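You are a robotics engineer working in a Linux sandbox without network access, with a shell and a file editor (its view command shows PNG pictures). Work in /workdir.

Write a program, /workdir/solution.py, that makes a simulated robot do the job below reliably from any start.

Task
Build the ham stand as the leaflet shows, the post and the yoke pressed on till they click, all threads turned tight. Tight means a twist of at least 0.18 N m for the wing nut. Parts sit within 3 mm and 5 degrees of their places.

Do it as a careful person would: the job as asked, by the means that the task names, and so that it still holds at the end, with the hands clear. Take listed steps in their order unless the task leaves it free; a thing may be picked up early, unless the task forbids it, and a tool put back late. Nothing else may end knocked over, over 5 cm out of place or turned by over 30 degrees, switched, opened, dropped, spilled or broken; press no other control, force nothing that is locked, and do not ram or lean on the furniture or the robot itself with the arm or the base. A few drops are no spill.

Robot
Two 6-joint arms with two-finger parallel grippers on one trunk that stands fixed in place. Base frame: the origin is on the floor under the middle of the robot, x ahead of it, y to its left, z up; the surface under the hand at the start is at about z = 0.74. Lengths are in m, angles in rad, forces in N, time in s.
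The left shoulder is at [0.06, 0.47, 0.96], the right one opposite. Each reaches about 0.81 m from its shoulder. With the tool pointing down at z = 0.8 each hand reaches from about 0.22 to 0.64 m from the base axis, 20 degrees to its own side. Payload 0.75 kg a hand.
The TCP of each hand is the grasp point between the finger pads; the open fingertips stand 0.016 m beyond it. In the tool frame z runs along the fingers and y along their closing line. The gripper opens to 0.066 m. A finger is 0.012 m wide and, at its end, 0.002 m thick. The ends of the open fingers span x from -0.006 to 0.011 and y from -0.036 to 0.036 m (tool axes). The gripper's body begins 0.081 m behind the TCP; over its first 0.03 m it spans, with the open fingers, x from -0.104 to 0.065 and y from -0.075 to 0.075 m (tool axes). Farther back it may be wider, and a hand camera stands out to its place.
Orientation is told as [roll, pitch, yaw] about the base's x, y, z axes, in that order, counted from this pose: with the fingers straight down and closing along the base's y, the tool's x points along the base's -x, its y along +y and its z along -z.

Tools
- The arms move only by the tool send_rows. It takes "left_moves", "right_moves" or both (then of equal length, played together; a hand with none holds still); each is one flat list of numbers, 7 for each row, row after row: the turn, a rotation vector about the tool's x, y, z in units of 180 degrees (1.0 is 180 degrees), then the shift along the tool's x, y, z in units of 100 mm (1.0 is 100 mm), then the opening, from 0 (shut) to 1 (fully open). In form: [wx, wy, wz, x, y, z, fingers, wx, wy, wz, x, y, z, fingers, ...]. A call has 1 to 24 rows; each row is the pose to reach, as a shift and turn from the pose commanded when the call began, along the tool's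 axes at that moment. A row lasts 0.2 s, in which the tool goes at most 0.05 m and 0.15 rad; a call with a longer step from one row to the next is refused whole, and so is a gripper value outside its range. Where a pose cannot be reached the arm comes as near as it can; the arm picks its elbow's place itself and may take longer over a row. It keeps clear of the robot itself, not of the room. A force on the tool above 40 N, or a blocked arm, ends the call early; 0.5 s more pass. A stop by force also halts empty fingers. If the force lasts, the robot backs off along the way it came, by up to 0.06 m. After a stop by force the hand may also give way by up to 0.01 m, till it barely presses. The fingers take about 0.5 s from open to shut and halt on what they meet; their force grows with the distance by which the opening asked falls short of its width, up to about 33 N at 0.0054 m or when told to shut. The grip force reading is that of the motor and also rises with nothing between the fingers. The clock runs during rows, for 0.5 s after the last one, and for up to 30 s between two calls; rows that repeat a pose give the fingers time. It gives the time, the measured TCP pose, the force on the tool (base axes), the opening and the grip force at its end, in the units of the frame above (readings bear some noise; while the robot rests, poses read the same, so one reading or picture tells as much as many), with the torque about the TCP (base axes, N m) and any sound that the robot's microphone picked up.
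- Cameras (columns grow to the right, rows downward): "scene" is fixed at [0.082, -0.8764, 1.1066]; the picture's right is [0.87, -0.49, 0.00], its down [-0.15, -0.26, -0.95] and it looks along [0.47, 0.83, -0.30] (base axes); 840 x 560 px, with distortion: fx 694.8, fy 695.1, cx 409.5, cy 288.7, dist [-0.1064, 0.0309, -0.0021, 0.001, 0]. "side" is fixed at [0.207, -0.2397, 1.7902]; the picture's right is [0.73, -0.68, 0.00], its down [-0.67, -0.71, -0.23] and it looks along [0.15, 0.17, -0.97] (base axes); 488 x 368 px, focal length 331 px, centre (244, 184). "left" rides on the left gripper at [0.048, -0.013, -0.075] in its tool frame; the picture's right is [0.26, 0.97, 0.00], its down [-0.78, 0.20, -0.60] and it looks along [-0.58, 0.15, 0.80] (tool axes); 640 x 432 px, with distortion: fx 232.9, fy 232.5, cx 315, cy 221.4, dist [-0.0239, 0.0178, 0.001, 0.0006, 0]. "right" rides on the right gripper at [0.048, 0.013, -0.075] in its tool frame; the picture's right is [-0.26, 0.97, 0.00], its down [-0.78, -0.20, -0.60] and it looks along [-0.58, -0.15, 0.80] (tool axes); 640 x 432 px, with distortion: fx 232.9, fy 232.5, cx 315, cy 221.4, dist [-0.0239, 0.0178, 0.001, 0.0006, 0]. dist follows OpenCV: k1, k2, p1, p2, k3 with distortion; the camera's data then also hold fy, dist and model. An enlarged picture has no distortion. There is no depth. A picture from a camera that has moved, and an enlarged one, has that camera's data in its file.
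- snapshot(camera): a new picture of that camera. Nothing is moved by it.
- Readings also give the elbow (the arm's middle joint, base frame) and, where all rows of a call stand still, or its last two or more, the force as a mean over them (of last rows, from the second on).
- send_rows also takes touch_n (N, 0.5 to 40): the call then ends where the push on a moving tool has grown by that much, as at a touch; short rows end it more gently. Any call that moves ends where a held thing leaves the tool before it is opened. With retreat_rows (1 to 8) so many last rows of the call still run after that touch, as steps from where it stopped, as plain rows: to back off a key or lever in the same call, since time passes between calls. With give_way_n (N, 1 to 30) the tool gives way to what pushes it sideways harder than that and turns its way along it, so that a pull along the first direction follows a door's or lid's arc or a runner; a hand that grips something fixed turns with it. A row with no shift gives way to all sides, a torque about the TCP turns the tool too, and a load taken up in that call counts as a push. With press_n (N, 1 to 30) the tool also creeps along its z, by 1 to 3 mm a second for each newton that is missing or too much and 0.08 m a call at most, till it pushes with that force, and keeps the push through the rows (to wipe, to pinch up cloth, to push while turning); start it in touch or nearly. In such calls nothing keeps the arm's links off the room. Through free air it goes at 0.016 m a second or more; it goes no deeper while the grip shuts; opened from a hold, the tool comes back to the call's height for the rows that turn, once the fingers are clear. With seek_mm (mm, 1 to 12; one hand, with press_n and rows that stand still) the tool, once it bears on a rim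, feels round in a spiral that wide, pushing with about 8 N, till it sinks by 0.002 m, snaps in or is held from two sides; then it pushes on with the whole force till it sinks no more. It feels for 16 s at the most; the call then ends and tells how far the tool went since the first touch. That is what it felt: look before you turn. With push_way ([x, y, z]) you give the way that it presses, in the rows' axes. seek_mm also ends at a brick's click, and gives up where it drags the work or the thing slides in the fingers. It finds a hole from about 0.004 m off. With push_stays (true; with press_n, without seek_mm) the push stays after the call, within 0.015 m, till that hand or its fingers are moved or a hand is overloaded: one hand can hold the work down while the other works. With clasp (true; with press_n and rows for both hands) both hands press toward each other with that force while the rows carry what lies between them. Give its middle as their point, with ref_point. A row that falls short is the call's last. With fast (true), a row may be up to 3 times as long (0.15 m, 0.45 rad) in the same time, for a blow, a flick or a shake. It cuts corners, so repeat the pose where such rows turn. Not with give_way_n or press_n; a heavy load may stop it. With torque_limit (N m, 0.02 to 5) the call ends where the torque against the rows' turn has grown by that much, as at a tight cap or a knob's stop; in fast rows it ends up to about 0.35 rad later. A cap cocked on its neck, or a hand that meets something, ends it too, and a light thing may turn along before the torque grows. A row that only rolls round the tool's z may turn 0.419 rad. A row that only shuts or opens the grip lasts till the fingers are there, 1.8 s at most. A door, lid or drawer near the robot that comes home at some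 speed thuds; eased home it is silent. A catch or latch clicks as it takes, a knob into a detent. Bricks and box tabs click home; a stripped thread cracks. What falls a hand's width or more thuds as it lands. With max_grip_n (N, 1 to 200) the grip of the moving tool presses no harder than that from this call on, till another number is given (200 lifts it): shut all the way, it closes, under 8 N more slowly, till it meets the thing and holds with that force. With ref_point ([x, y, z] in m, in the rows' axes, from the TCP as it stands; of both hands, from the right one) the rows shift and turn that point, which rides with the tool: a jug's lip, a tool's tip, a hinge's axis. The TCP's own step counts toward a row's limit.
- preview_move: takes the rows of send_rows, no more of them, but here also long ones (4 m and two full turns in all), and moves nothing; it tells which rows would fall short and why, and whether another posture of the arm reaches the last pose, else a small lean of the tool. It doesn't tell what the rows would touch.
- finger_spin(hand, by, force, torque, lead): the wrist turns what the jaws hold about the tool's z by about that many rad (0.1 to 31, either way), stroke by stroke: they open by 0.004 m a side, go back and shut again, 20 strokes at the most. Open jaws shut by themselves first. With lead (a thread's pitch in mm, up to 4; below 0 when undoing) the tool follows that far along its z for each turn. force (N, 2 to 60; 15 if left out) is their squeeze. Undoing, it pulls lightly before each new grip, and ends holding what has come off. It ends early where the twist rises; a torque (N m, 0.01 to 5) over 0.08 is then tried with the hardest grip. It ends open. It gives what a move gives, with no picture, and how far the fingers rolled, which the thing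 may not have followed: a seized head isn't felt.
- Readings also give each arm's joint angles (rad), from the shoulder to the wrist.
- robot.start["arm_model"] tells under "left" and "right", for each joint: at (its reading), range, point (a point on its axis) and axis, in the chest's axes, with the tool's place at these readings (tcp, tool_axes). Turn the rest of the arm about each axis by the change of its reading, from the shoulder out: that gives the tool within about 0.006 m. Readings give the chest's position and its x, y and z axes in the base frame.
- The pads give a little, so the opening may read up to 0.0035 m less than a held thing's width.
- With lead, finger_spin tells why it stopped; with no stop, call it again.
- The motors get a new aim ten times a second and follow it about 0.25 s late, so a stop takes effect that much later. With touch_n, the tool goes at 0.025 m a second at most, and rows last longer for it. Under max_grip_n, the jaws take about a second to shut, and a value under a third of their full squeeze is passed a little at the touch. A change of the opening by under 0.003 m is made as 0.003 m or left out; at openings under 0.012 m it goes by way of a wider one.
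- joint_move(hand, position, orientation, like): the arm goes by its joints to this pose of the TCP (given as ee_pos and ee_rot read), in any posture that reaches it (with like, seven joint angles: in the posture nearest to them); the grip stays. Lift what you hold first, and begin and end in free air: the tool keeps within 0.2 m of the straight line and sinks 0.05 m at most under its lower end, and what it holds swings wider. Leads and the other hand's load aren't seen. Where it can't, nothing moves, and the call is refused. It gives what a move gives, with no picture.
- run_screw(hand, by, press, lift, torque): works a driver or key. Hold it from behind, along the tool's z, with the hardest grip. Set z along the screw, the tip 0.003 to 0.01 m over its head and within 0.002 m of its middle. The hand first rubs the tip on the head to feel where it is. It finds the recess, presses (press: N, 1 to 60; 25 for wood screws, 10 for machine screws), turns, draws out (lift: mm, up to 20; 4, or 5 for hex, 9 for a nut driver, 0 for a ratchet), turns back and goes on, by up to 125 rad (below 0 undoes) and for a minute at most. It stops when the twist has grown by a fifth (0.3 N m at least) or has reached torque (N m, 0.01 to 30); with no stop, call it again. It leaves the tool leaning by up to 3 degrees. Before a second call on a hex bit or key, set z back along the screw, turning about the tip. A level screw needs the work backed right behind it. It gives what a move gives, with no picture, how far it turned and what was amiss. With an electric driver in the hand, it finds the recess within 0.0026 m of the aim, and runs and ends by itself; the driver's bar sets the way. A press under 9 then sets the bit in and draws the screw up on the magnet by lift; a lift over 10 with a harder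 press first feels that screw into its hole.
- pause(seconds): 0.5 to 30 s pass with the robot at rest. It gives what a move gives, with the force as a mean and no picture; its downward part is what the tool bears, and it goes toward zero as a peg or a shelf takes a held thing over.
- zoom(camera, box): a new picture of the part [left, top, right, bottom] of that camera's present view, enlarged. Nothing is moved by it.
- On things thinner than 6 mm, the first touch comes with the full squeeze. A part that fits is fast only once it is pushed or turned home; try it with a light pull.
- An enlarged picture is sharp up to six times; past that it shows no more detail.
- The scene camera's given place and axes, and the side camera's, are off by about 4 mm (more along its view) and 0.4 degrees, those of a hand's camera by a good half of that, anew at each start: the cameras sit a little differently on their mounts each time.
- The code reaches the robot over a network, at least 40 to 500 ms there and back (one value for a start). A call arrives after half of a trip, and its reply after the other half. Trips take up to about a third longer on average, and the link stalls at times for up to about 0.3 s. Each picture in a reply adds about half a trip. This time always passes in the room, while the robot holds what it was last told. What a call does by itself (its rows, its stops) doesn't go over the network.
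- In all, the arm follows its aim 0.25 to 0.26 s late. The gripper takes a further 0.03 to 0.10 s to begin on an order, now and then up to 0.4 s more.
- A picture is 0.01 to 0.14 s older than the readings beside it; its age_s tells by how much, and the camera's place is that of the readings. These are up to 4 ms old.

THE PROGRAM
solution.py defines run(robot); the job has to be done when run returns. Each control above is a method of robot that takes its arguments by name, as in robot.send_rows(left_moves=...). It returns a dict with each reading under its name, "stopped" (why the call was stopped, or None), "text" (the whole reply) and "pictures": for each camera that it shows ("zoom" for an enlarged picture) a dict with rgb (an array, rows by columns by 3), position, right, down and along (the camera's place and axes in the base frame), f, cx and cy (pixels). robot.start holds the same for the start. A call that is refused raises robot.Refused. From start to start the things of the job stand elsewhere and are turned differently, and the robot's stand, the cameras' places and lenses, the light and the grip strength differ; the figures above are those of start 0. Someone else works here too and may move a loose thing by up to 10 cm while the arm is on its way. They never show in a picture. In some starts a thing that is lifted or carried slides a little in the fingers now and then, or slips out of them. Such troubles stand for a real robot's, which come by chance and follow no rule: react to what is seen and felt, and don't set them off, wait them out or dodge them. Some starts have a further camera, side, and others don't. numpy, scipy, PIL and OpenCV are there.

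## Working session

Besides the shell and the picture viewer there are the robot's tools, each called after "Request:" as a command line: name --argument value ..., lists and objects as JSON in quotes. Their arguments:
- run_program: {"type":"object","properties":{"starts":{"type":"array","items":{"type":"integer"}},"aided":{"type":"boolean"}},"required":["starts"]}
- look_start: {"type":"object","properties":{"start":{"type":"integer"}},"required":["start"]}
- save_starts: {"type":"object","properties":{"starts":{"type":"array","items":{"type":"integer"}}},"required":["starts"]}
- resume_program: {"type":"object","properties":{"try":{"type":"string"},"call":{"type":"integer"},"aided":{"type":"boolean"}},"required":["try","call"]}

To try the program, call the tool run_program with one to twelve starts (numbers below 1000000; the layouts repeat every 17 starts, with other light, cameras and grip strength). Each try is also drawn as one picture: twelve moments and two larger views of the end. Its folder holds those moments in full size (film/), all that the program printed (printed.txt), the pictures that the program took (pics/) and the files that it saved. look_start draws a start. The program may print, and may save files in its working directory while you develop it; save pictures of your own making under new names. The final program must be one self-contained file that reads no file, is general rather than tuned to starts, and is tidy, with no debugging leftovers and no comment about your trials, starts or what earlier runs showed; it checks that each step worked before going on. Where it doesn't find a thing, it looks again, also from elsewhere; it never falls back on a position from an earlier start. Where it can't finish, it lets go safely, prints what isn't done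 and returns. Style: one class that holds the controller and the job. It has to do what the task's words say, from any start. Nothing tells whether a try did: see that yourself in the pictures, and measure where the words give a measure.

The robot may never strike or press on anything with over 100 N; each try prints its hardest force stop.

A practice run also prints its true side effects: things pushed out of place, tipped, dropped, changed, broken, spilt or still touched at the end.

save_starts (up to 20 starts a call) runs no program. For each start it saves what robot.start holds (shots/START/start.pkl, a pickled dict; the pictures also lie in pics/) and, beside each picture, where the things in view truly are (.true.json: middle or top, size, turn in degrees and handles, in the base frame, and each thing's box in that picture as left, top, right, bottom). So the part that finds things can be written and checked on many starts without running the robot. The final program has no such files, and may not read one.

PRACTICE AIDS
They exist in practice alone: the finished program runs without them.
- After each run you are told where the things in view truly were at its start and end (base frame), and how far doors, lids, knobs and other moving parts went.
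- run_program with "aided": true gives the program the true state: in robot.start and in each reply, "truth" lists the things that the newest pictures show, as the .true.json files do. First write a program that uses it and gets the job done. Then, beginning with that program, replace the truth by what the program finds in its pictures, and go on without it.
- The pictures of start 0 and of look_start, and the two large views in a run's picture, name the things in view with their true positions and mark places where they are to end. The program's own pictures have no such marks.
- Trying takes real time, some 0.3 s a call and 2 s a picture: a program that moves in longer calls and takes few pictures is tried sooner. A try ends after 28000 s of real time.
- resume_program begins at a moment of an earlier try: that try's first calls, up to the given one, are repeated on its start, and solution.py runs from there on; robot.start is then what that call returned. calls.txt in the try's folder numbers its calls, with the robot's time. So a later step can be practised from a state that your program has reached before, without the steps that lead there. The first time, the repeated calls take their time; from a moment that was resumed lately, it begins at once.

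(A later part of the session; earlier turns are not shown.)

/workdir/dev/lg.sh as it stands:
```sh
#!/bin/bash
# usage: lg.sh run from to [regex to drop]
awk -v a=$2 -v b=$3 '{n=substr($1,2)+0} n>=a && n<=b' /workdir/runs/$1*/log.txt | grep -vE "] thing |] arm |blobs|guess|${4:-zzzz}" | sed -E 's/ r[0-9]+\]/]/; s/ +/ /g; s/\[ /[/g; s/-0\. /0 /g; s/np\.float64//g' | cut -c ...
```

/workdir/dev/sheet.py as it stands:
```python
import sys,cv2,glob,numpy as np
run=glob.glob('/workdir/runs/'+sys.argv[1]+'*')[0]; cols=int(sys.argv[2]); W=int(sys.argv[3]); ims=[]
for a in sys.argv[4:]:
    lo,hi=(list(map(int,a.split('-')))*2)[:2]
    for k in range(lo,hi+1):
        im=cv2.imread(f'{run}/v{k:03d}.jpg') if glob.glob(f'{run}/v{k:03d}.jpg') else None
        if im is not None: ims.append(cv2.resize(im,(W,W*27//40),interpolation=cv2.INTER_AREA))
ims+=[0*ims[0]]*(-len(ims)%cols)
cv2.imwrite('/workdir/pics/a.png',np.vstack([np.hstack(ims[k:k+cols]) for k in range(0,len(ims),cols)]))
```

```bash
cd /workdir; dev/lg.sh 022_start22 309 376 "follow|set_fingers" 170 | head -90; python3 dev/sheet.py 022_start22 4 440 313 322-357
```

```text
[309 542s] v309 right post 0.47 0.47 n 36 d [-0.1 0. 0. 0 -0.1 0. ] m2 1 
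[309 542s] v309 right yoke 0.27 0.73 n 436 d [0. 0.7 2. -0.5 -1.9 0.9] m2 1 MOVED
[309 542s] v309 right ring 0.65 0.65 n 26 d [0.5 -0.1 -0.1 0 -0.1 -0.6] m2 3 
[309 542s] v309 right cradle 0.88 n 130 d [0.3 0.2 0.5 0.1 0 0 ] m2 3 
[309 542s] doubt 0.98
[309 542s] off_seat [-0.1 0.5 -0.7 0.1 0 -0.4]
[313 548s] v313 right yoke 0.71 n 523 d [0.1 0. 0.2 0.1 0 -0.1] m2 0 
[313 548s] v313 right post 0.75 n 88 d [-0.4 0.2 -0.1 0. 0.1 0 ] m2 3 
[313 548s] > pick bar right g15 legs 1 last 1 goal [0.38 -0.12 0.96] lean 0
[316 556s] v316 right bar 0.86 n 300 d [0.1 -0.5 0.1 0 0 -0.1] m2 0 
[318 559s] v318 right bar 0.87 n 312 d [-0.1 -0.1 0.1 0 0. 0.1] m2 0 
[320 562s] v320 right bar 0.86 n 320 d [-0.5 -0.2 -0.3 0 0.1 0. ] m2 1 
[320 562s] trim [-0.3 -0.1 -0.1 -0.1 -0.2 0.2] -> ok
[323 566s] v323 right bar 0.93 n 285 d [0.3 0.1 0. 0. -0.1 0.1] m2 0 
[323 566s] > insert bar lean 0
[325 571s] v325 right bar 0.91 n 283 d [0. 0. 0. 0. 0. 0.] m2 0 
[326 571s] v326 right board 0.90 n 126 d [-0.4 -0.3 -0.2 0 0. 0. ] m2 0 
[327 571s] v327 right yoke 0.49 0.97 n 53 d [-0.3 -1.9 0.3 0.8 -0.1 0.4] m2 4 MOVED
[327 571s] v327 right bar 0.91 n 285 d [0 0 0. 0. 0. -0.] m2 0 
[327 571s] v327 right ring 0.68 0.63 n 39 d [0.3 0.1 0. 0.7 -0.5 -1.1] m2 6 
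[327 571s] v327 right cradle 0.76 n 156 d [0.6 0.8 0. 0. -0.1 -0.1] m2 8 
[327 571s] v327 right brace 0.69 0.63 n 53 d [-0.3 0.1 -0.3 0. -0.1 0 ] m2 2 
[327 571s] doubt 1.75
[329 576s] v329 right yoke 0.90 n 65 d [0.1 -1.1 -0.4 0.4 -0.1 0.1] m2 11 
[329 576s] v329 right bar 0.92 n 280 d [0. 0. 0. 0. 0. -0.] m2 0 
[329 576s] v329 right ring 0.27 0.78 n 36 d [2.6 3.3 2.9 1.6 -0.2 -0.5] m2 14 MOVED
[329 576s] v329 right cradle 0.47 0.68 n 116 d [1.4 2.5 2.7 -0.1 -0.1 0.3] m2 6 MOVED
[329 576s] v329 right brace 0.46 0.63 n 70 d [0.4 2.6 0.8 0.2 -0.3 0.5] m2 3 MOVED
[329 576s] doubt 1.35
[330 578s] trim [-0.4 -1.6 -1.3 0.2 -0.1 0.2] -> [0.2 -0.9 0. 0.1 0. -0.1] [0. -6. 14. 0. -11. -5.]
[331 578s] v331 right yoke 0.68 0.95 n 65 d [-0.8 -1.1 0. 0.8 -0.2 0. ] m2 2 MOVED
[331 578s] v331 right bar 0.92 n 279 d [0 0. 0. 0. 0. -0.] m2 0 
[331 578s] v331 right ring 0.70 0.70 n 52 d [-0.6 -0.1 -0.4 0.7 -0.3 0.3] m2 4 
[331 578s] v331 right cradle 0.67 0.66 n 117 d [-0.2 -0.2 0.1 0 0 -0.2] m2 1 
[331 578s] v331 right post 0.96 n 30 d [0.1 0.2 0 0 0 0.2] m2 3 
[331 578s] v331 right brace 0.63 0.60 n 71 d [-0.1 -0.1 0 0.1 0. 0.1] m2 0 
[331 578s] doubt 0.79
[332 581s] trim [-0.7 -2.6 -0.3 1. 0 -0.1] -> [-0.7 -1.9 0.6 0.6 0.4 -0.1] [0. -10. 19. -2. -19. 0.]
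[333 584s] trim [-0.7 -1.5 -8.4 0.6 0.4 -0.1] -> [-0.8 -1.7 -6.3 0.2 0.8 -0.1] [0. -7. 18. 0. -21. 0.]
[334 584s] v334 right yoke 0.94 n 69 d [-0.1 0 -0.4 0.4 0.1 0.1] m2 5 
[334 584s] v334 right bar 0.83 n 293 d [0. 0 0. 0. 0. 0.] m2 2 
[334 584s] v334 right ring 0.67 0.71 n 48 d [-0.5 -0.2 -0.5 0.3 -0.1 0.2] m2 2 
[334 584s] v334 right cradle 0.65 0.70 n 118 d [0 -0.2 0. 0. 0 0 ] m2 0 
[334 584s] v334 right brace 0.58 0.62 n 64 d [0 -0.1 0 -0.1 -0.1 0.2] m2 0 
[334 584s] doubt 0.63
[334 584s] off_seat [-2.4 0.7 22.8 0.9 -0.4 0. ]
[335 586s] trim [-1.1 -2.5 3.3 0.5 0.8 0 ] -> [-0.2 0.2 0.9 0.1 -0.2 0 ] [-11. -5. 0. 19. 11. -12.]
[336 586s] v336 right yoke 0.10 0.96 n 66 d [-0.3 -2.2 -0.3 0.9 -0.1 -0.1] m2 5 MOVED
[336 586s] v336 right bar 0.84 n 282 d [0 0 0. 0. 0. 0.] m2 2 
[336 586s] v336 right ring 0.66 0.69 n 48 d [0.8 0.2 0.8 0.5 -0.3 0.3] m2 4 
[336 586s] v336 right cradle 0.68 0.77 n 128 d [0.2 1.5 0.7 0.1 -0.3 0.1] m2 1 MOVED
[336 586s] v336 right post 0.94 n 28 d [-0.1 -0.9 0.4 0. 0 0.1] m2 12 
[336 586s] v336 right brace 0.52 0.57 n 59 d [0.1 0.1 0.1 0. -0.1 0.2] m2 2 
[336 586s] doubt 1.39
[337 589s] trim [-0.1 -2.7 0.3 0.9 -0.2 -0.1] -> [-0.8 -1.1 0.6 0.5 0.8 -0.1] [0. -16. 26. -7. -27. 0.]
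[338 589s] v338 right yoke 0.93 n 67 d [-0.1 -0.9 -0.3 0.2 0. 0.1] m2 10 
[338 589s] v338 right bar 0.84 n 279 d [0 0 0. 0. 0. 0.] m2 2 
[338 589s] v338 right ring 0.68 0.68 n 52 d [0. 0. 0.2 0.3 0 0.3] m2 1 
[338 589s] v338 right cradle 0.75 n 115 d [0.1 0.1 -0.1 0.2 0 0 ] m2 0 
[338 589s] v338 right post 0.96 n 28 d [0 -0.2 0.1 0. 0 0.1] m2 2 
[338 589s] v338 right brace 0.59 0.58 n 56 d [0.1 0 0.2 0. -0.1 0.1] m2 1 
[338 589s] doubt 0.87
[339 592s] trim [-0.8 -2.2 0.3 0.7 0.9 0 ] -> [0.5 0.8 -0.7 0.4 -0.4 0. ] [-12. -2. 0. 21. 14. -12.]
[340 595s] trim [0.6 1.5 -9.6 0.4 -0.4 0. ] -> [-1.5 -0.4 -5.9 -0.6 0.2 0. ] [-2. -5. 21. 4. -36. -4.]
[341 595s] v341 right yoke 0.55 0.95 n 71 d [0. -0.7 -0.1 1.5 -0.2 -0.2] m2 3 MOVED
[341 595s] v341 right bar 0.91 n 282 d [0 0. 0. 0. 0. -0.] m2 2 
[341 595s] v341 right ring 0.65 0.68 n 48 d [-0.2 -0.2 -0.1 0.3 0 0.2] m2 2 
[341 595s] v341 right cradle 0.78 n 125 d [0. 0.1 -0.1 0.1 -0.1 0 ] m2 0 
[341 595s] v341 right post 0.97 n 27 d [0. 0.2 -0.2 0 0. 0 ] m2 1 
[341 595s] v341 right brace 0.59 0.60 n 55 d [-0.2 0. 0.2 0 0. -0.1] m2 1 
[341 595s] doubt 0.79
[341 595s] off_seat [-2.7 1.1 22.4 0.3 -0.9 0.2]
[342 597s] trim [-1.6 -2.8 3.5 0.9 0.2 -0.2] -> [0 -1.1 1.5 0.6 0.5 -0.2] [0. -16. 18. 0. -11. 0.]
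[343 597s] v343 right yoke 0.91 n 65 d [-0.6 -1. -0.3 0.1 0.1 0. ] m2 12 
[343 597s] v343 right bar 0.90 n 284 d [0 0. 0 0. 0. -0.] m2 1 
[343 597s] v343 right ring 0.26 0.67 n 41 d [1. 1.5 1.8 0.4 -0.2 -0.2] m2 4 MOVED
[343 597s] v343 right cradle 0.76 n 128 d [0.5 0 0.4 0.1 -0.1 -0.1] m2 2 
[343 597s] v343 right post 0.96 n 31 d [0 -0.2 0.1 0. 0 0. ] m2 2 
[343 597s] v343 right brace 0.46 0.59 n 59 d [-0.1 1.9 0.8 -1.7 -0.6 -0.9] m2 3 MOVED
[343 597s] doubt 0.75
[344 600s] trim [-1.6 -2.1 0.9 0.7 0.8 -0.1] -> [0 -0.3 0.3 0.4 -0.4 -0.1] [-9. -1. 0. 19. 11. -9.]
[345 600s] v345 right yoke 0.07 0.89 n 67 d [-0.2 -2.1 -0.3 0.3 -0.1 -0.1] m2 4 MOVED
[345 600s] v345 right bar 0.89 n 284 d [0. 0. 0 0. 0. -0.] m2 1 
[345 600s] v345 right ring 0.69 0.69 n 42 d [-0.4 0.7 0.6 0.4 -0.4 0.3] m2 3 
[345 600s] v345 right cradle 0.79 n 143 d [0.1 0.2 0.2 0.1 0 0. ] m2 1 
[345 600s] v345 right post 0.01 0.96 n 30 d [-0.3 -0.9 -0.1 1. -0.3 -0.1] m2 2 MOVED
[345 600s] v345 right brace 0.48 0.55 n 60 d [0.1 0.2 0.3 -0.3 0.1 0 ] m2 2 
[345 600s] doubt 2.24
[346 603s] trim [-1.9 -6.1 -0.4 1.7 -0.8 -0.3] -> [-0.5 0.7 0.5 0 -0.2 0. ] [-15. -42. 68. 16. -54. -15.]
[347 606s] trim [-0.3 1.8 -8.5 0 -0.2 0. ] -> [0.8 0.1 -1. -0.6 -0.3 -0.3] [0. 0. 26. 10. -32. -9.]
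```

View /workdir/pics/a.png

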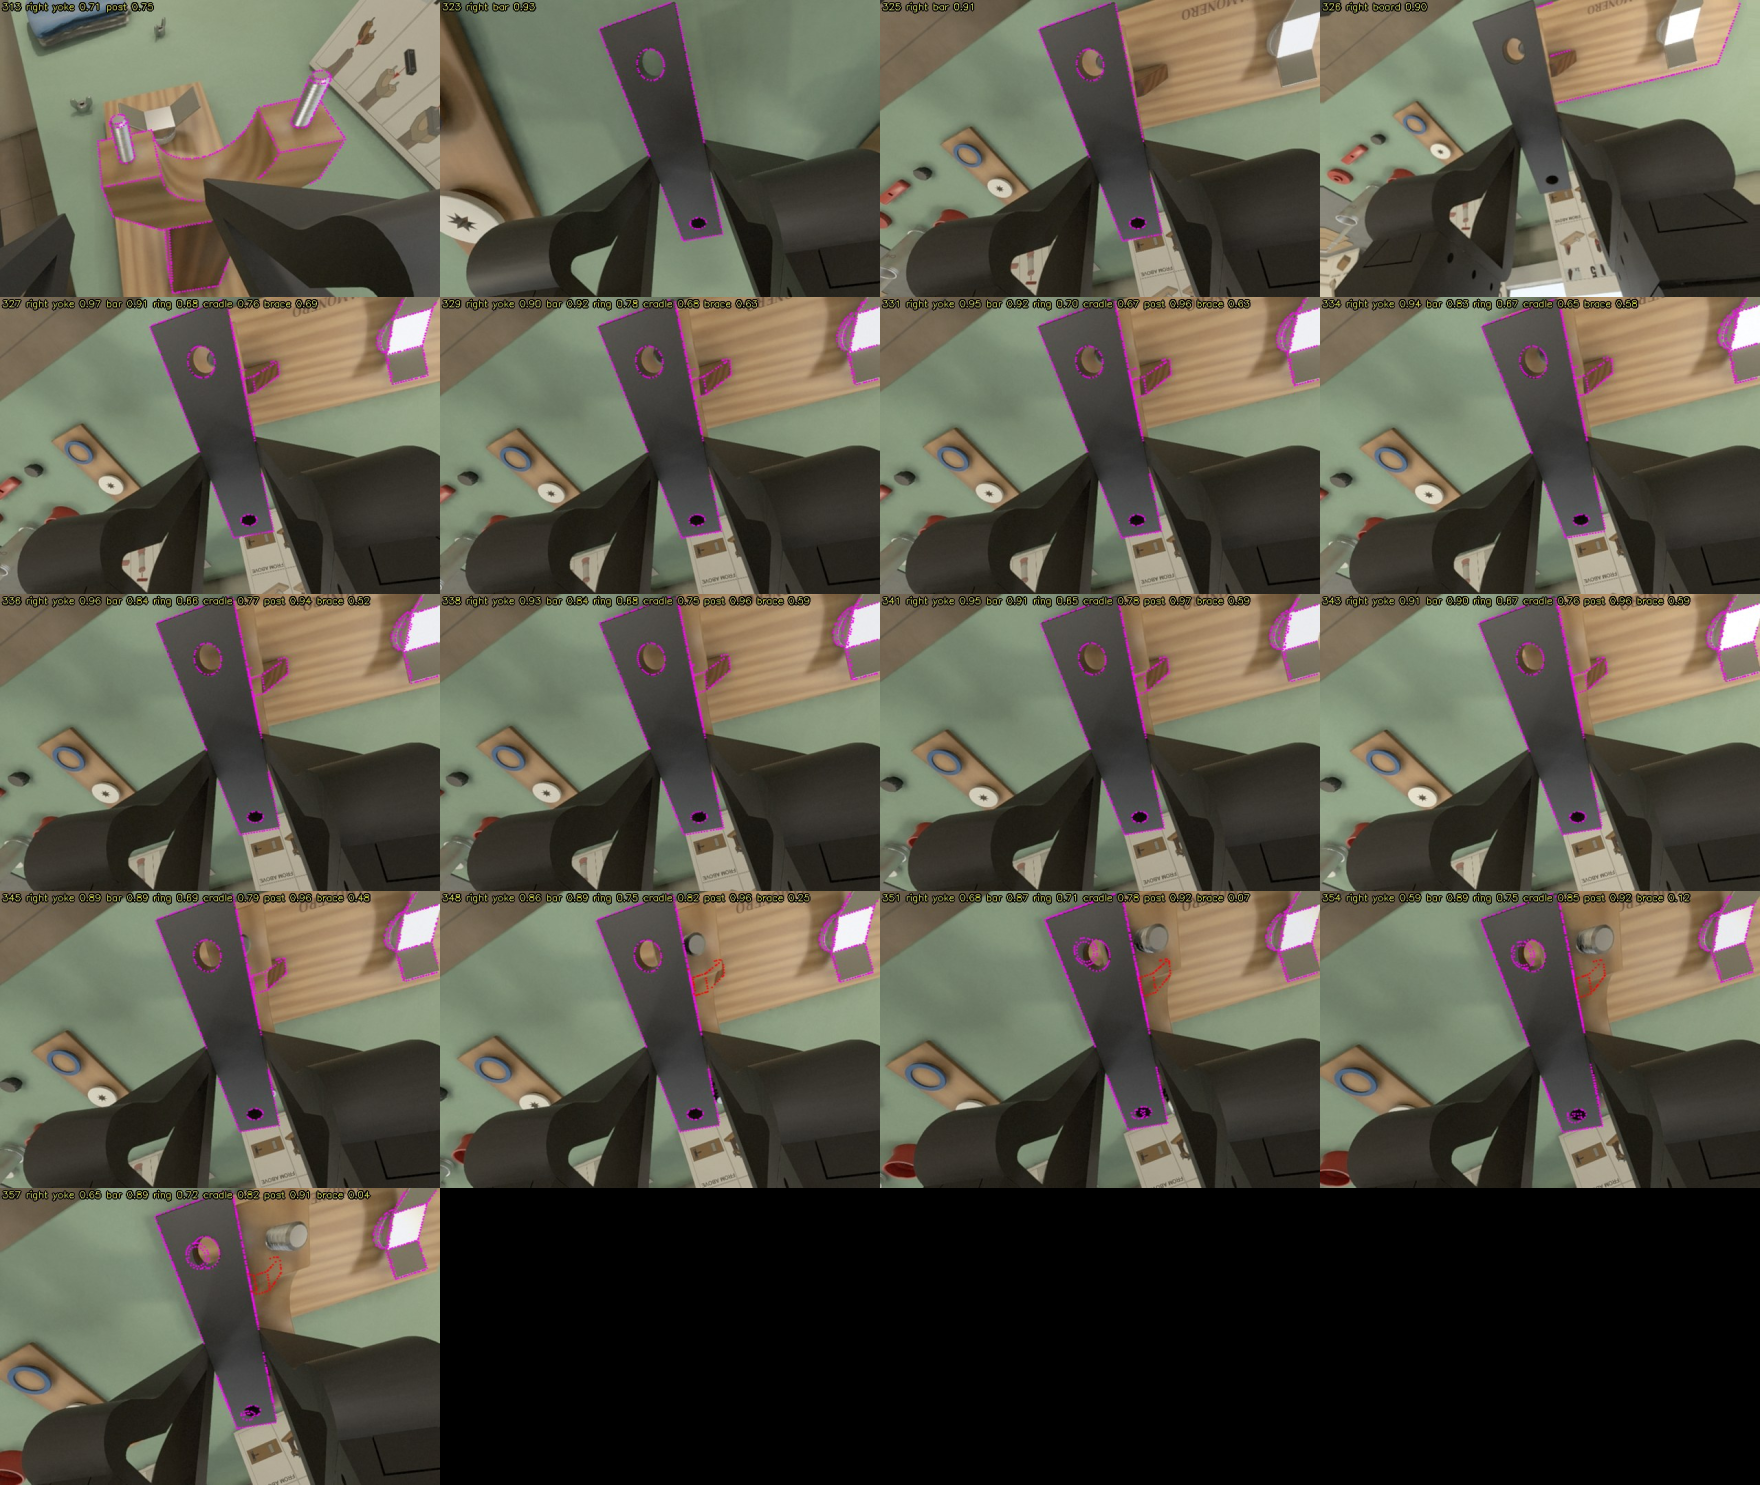

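```bash
cd /workdir; dev/lg.sh 022_start17 186 206 "follow|set_fingers" 170 | head -40; python3 dev/sheet.py 022_start17 3 520 186 189-203; grep -n "def edge_points" -A22 src/a_geometry.py
```

```text
[187 332s] v187 right brace 0.91 n 295 d [0. -0.1 -0.1 0 -0.2 0.1] m2 0 
[187 332s] > set_down brace
[190 342s] v190 right brace 0.80 n 311 d [0 0.1 0. -0.1 0 0.1] m2 1 
[191 342s] v191 right board 0.95 n 95 d [0.1 -0.2 -0.6 0. 0 0.1] m2 1 
[191 342s] v191 right ring 0.51 0.49 n 92 d [0.4 0.5 0.5 -0.1 0.1 0. ] m2 2 
[191 342s] v191 right cradle 0.86 n 305 d [-0.3 0.2 0.3 -0.1 -0.1 0.1] m2 2 
[191 342s] v191 right nut 0.89 n 31 d [-0.1 -0.2 -0.3 -0.1 0 0.3] m2 2 
[197 353s] v197 right brace 0.83 n 339 d [0.1 0.6 0.4 0. 0.1 1.1] m2 1 
[197 353s] > pick brace right g85 legs 1 last 1 goal [0.44 -0.24 0.77] lean 20
[200 362s] v200 right brace 0.66 0.67 n 316 d [0.6 -0.1 -0.2 0.1 0 -0.8] m2 1 
[200 362s] TROUBLE the brace is not where it was
[200 362s] at [('work', 1571), ('step', 1562), ('mount', 1530), ('pick', 1301), ('reach', 1268), ('confirm', 1255)]
[202 366s] v202 right board 0.93 n 236 d [0.9 1.1 1.3 0.1 -0.1 0. ] m2 1 
[202 366s] v202 right cradle 0.78 n 62 d [0. 0.2 0.3 0. 0. 0. ] m2 1 
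[202 366s] v202 right post 0.91 n 49 d [-0.1 -0.2 0.2 0. -0.1 -0.1] m2 2 
[202 366s] v202 right bar 0.84 n 111 d [0.1 0.1 -0.1 0. 0. 0. ] m2 1 
[202 366s] v202 right nut 0.86 n 38 d [0.3 -0.3 -0.4 0 0 -0.1] m2 2 
[206 377s] v206 left board 0.89 n 232 d [0.1 -2.3 2.4 -0.3 -0.1 0 ] m2 2 
[206 377s] v206 left cradle 0.93 n 54 d [0.1 -0.2 0.4 0. 0. 0 ] m2 3 
[206 377s] v206 left post 0.83 n 22 d [0.6 -0.1 0. 0 0. 0. ] m2 3 
[206 377s] v206 left bar 0.86 n 102 d [-0.2 0.2 -0.1 0. 0. 0 ] m2 2 
[206 377s] v206 left nut 0.76 n 30 d [0. -0.1 -0.1 0 0 0 ] m2 0 
[206 377s] v206 left nut 0.74 n 47 d [0.3 0.1 0 0 0. -0.1] m2 2 
324:def edge_points(view, model, T, screens, spacing):
325-    """Visible points of a model's edges, some pixels apart, with their normals.
326-
327-    J tells how they move along those with the pose, and then with the model's thickness and with its size.
328-    """
329-    eye = apply(inv(T), view.T[:3, 3])
330-    front_a, front_b = (((eye - model.points) * normal).sum(1) > 0 for normal in (model.a, model.b))
331-    outline = front_a != front_b
332-    k = np.r_[np.flatnonzero(outline), np.flatnonzero(front_a & front_b & model.crease)]
333-    pixels, depth = project(view, apply(T, model.points[k]))
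334-    steps = project(view, apply(T, model.points[k] + model.steps[k]))[0] - pixels
335-    length = norm(steps, axis=1)
336-    keep = in_picture(view, pixels, depth) & (length * depth > 0.25 * view.f * norm(model.steps[k], axis=1))
337-    keep &= np.diff(np.r_[0, np.cumsum(length * keep) // (spacing / 2)]) > 0
338-    keep[keep] = ~hidden(model, eye, model.points[k[keep]], -0.1 * MM)
339-    keep = np.flatnonzero(keep)[np.unique(pixels[keep] // spacing @ [1, 1000], return_index=True)[1]]
340-    for body, place, margin in screens:
341-        back = inv(place)
342-        keep = keep[~hidden(body, apply(back, view.T[:3, 3]), apply(back @ T, model.points[k[keep]]), margin)]
343-    k, along = k[keep], steps[keep] / length[keep, None]
344-    middle = model.a[k] + model.b[k]
345-    out = np.cross(model.steps[k], eye - model.points[k])
346-    out = np.where(outline[k, None], out * np.sign((out * middle).sum(1))[:, None], middle)
```

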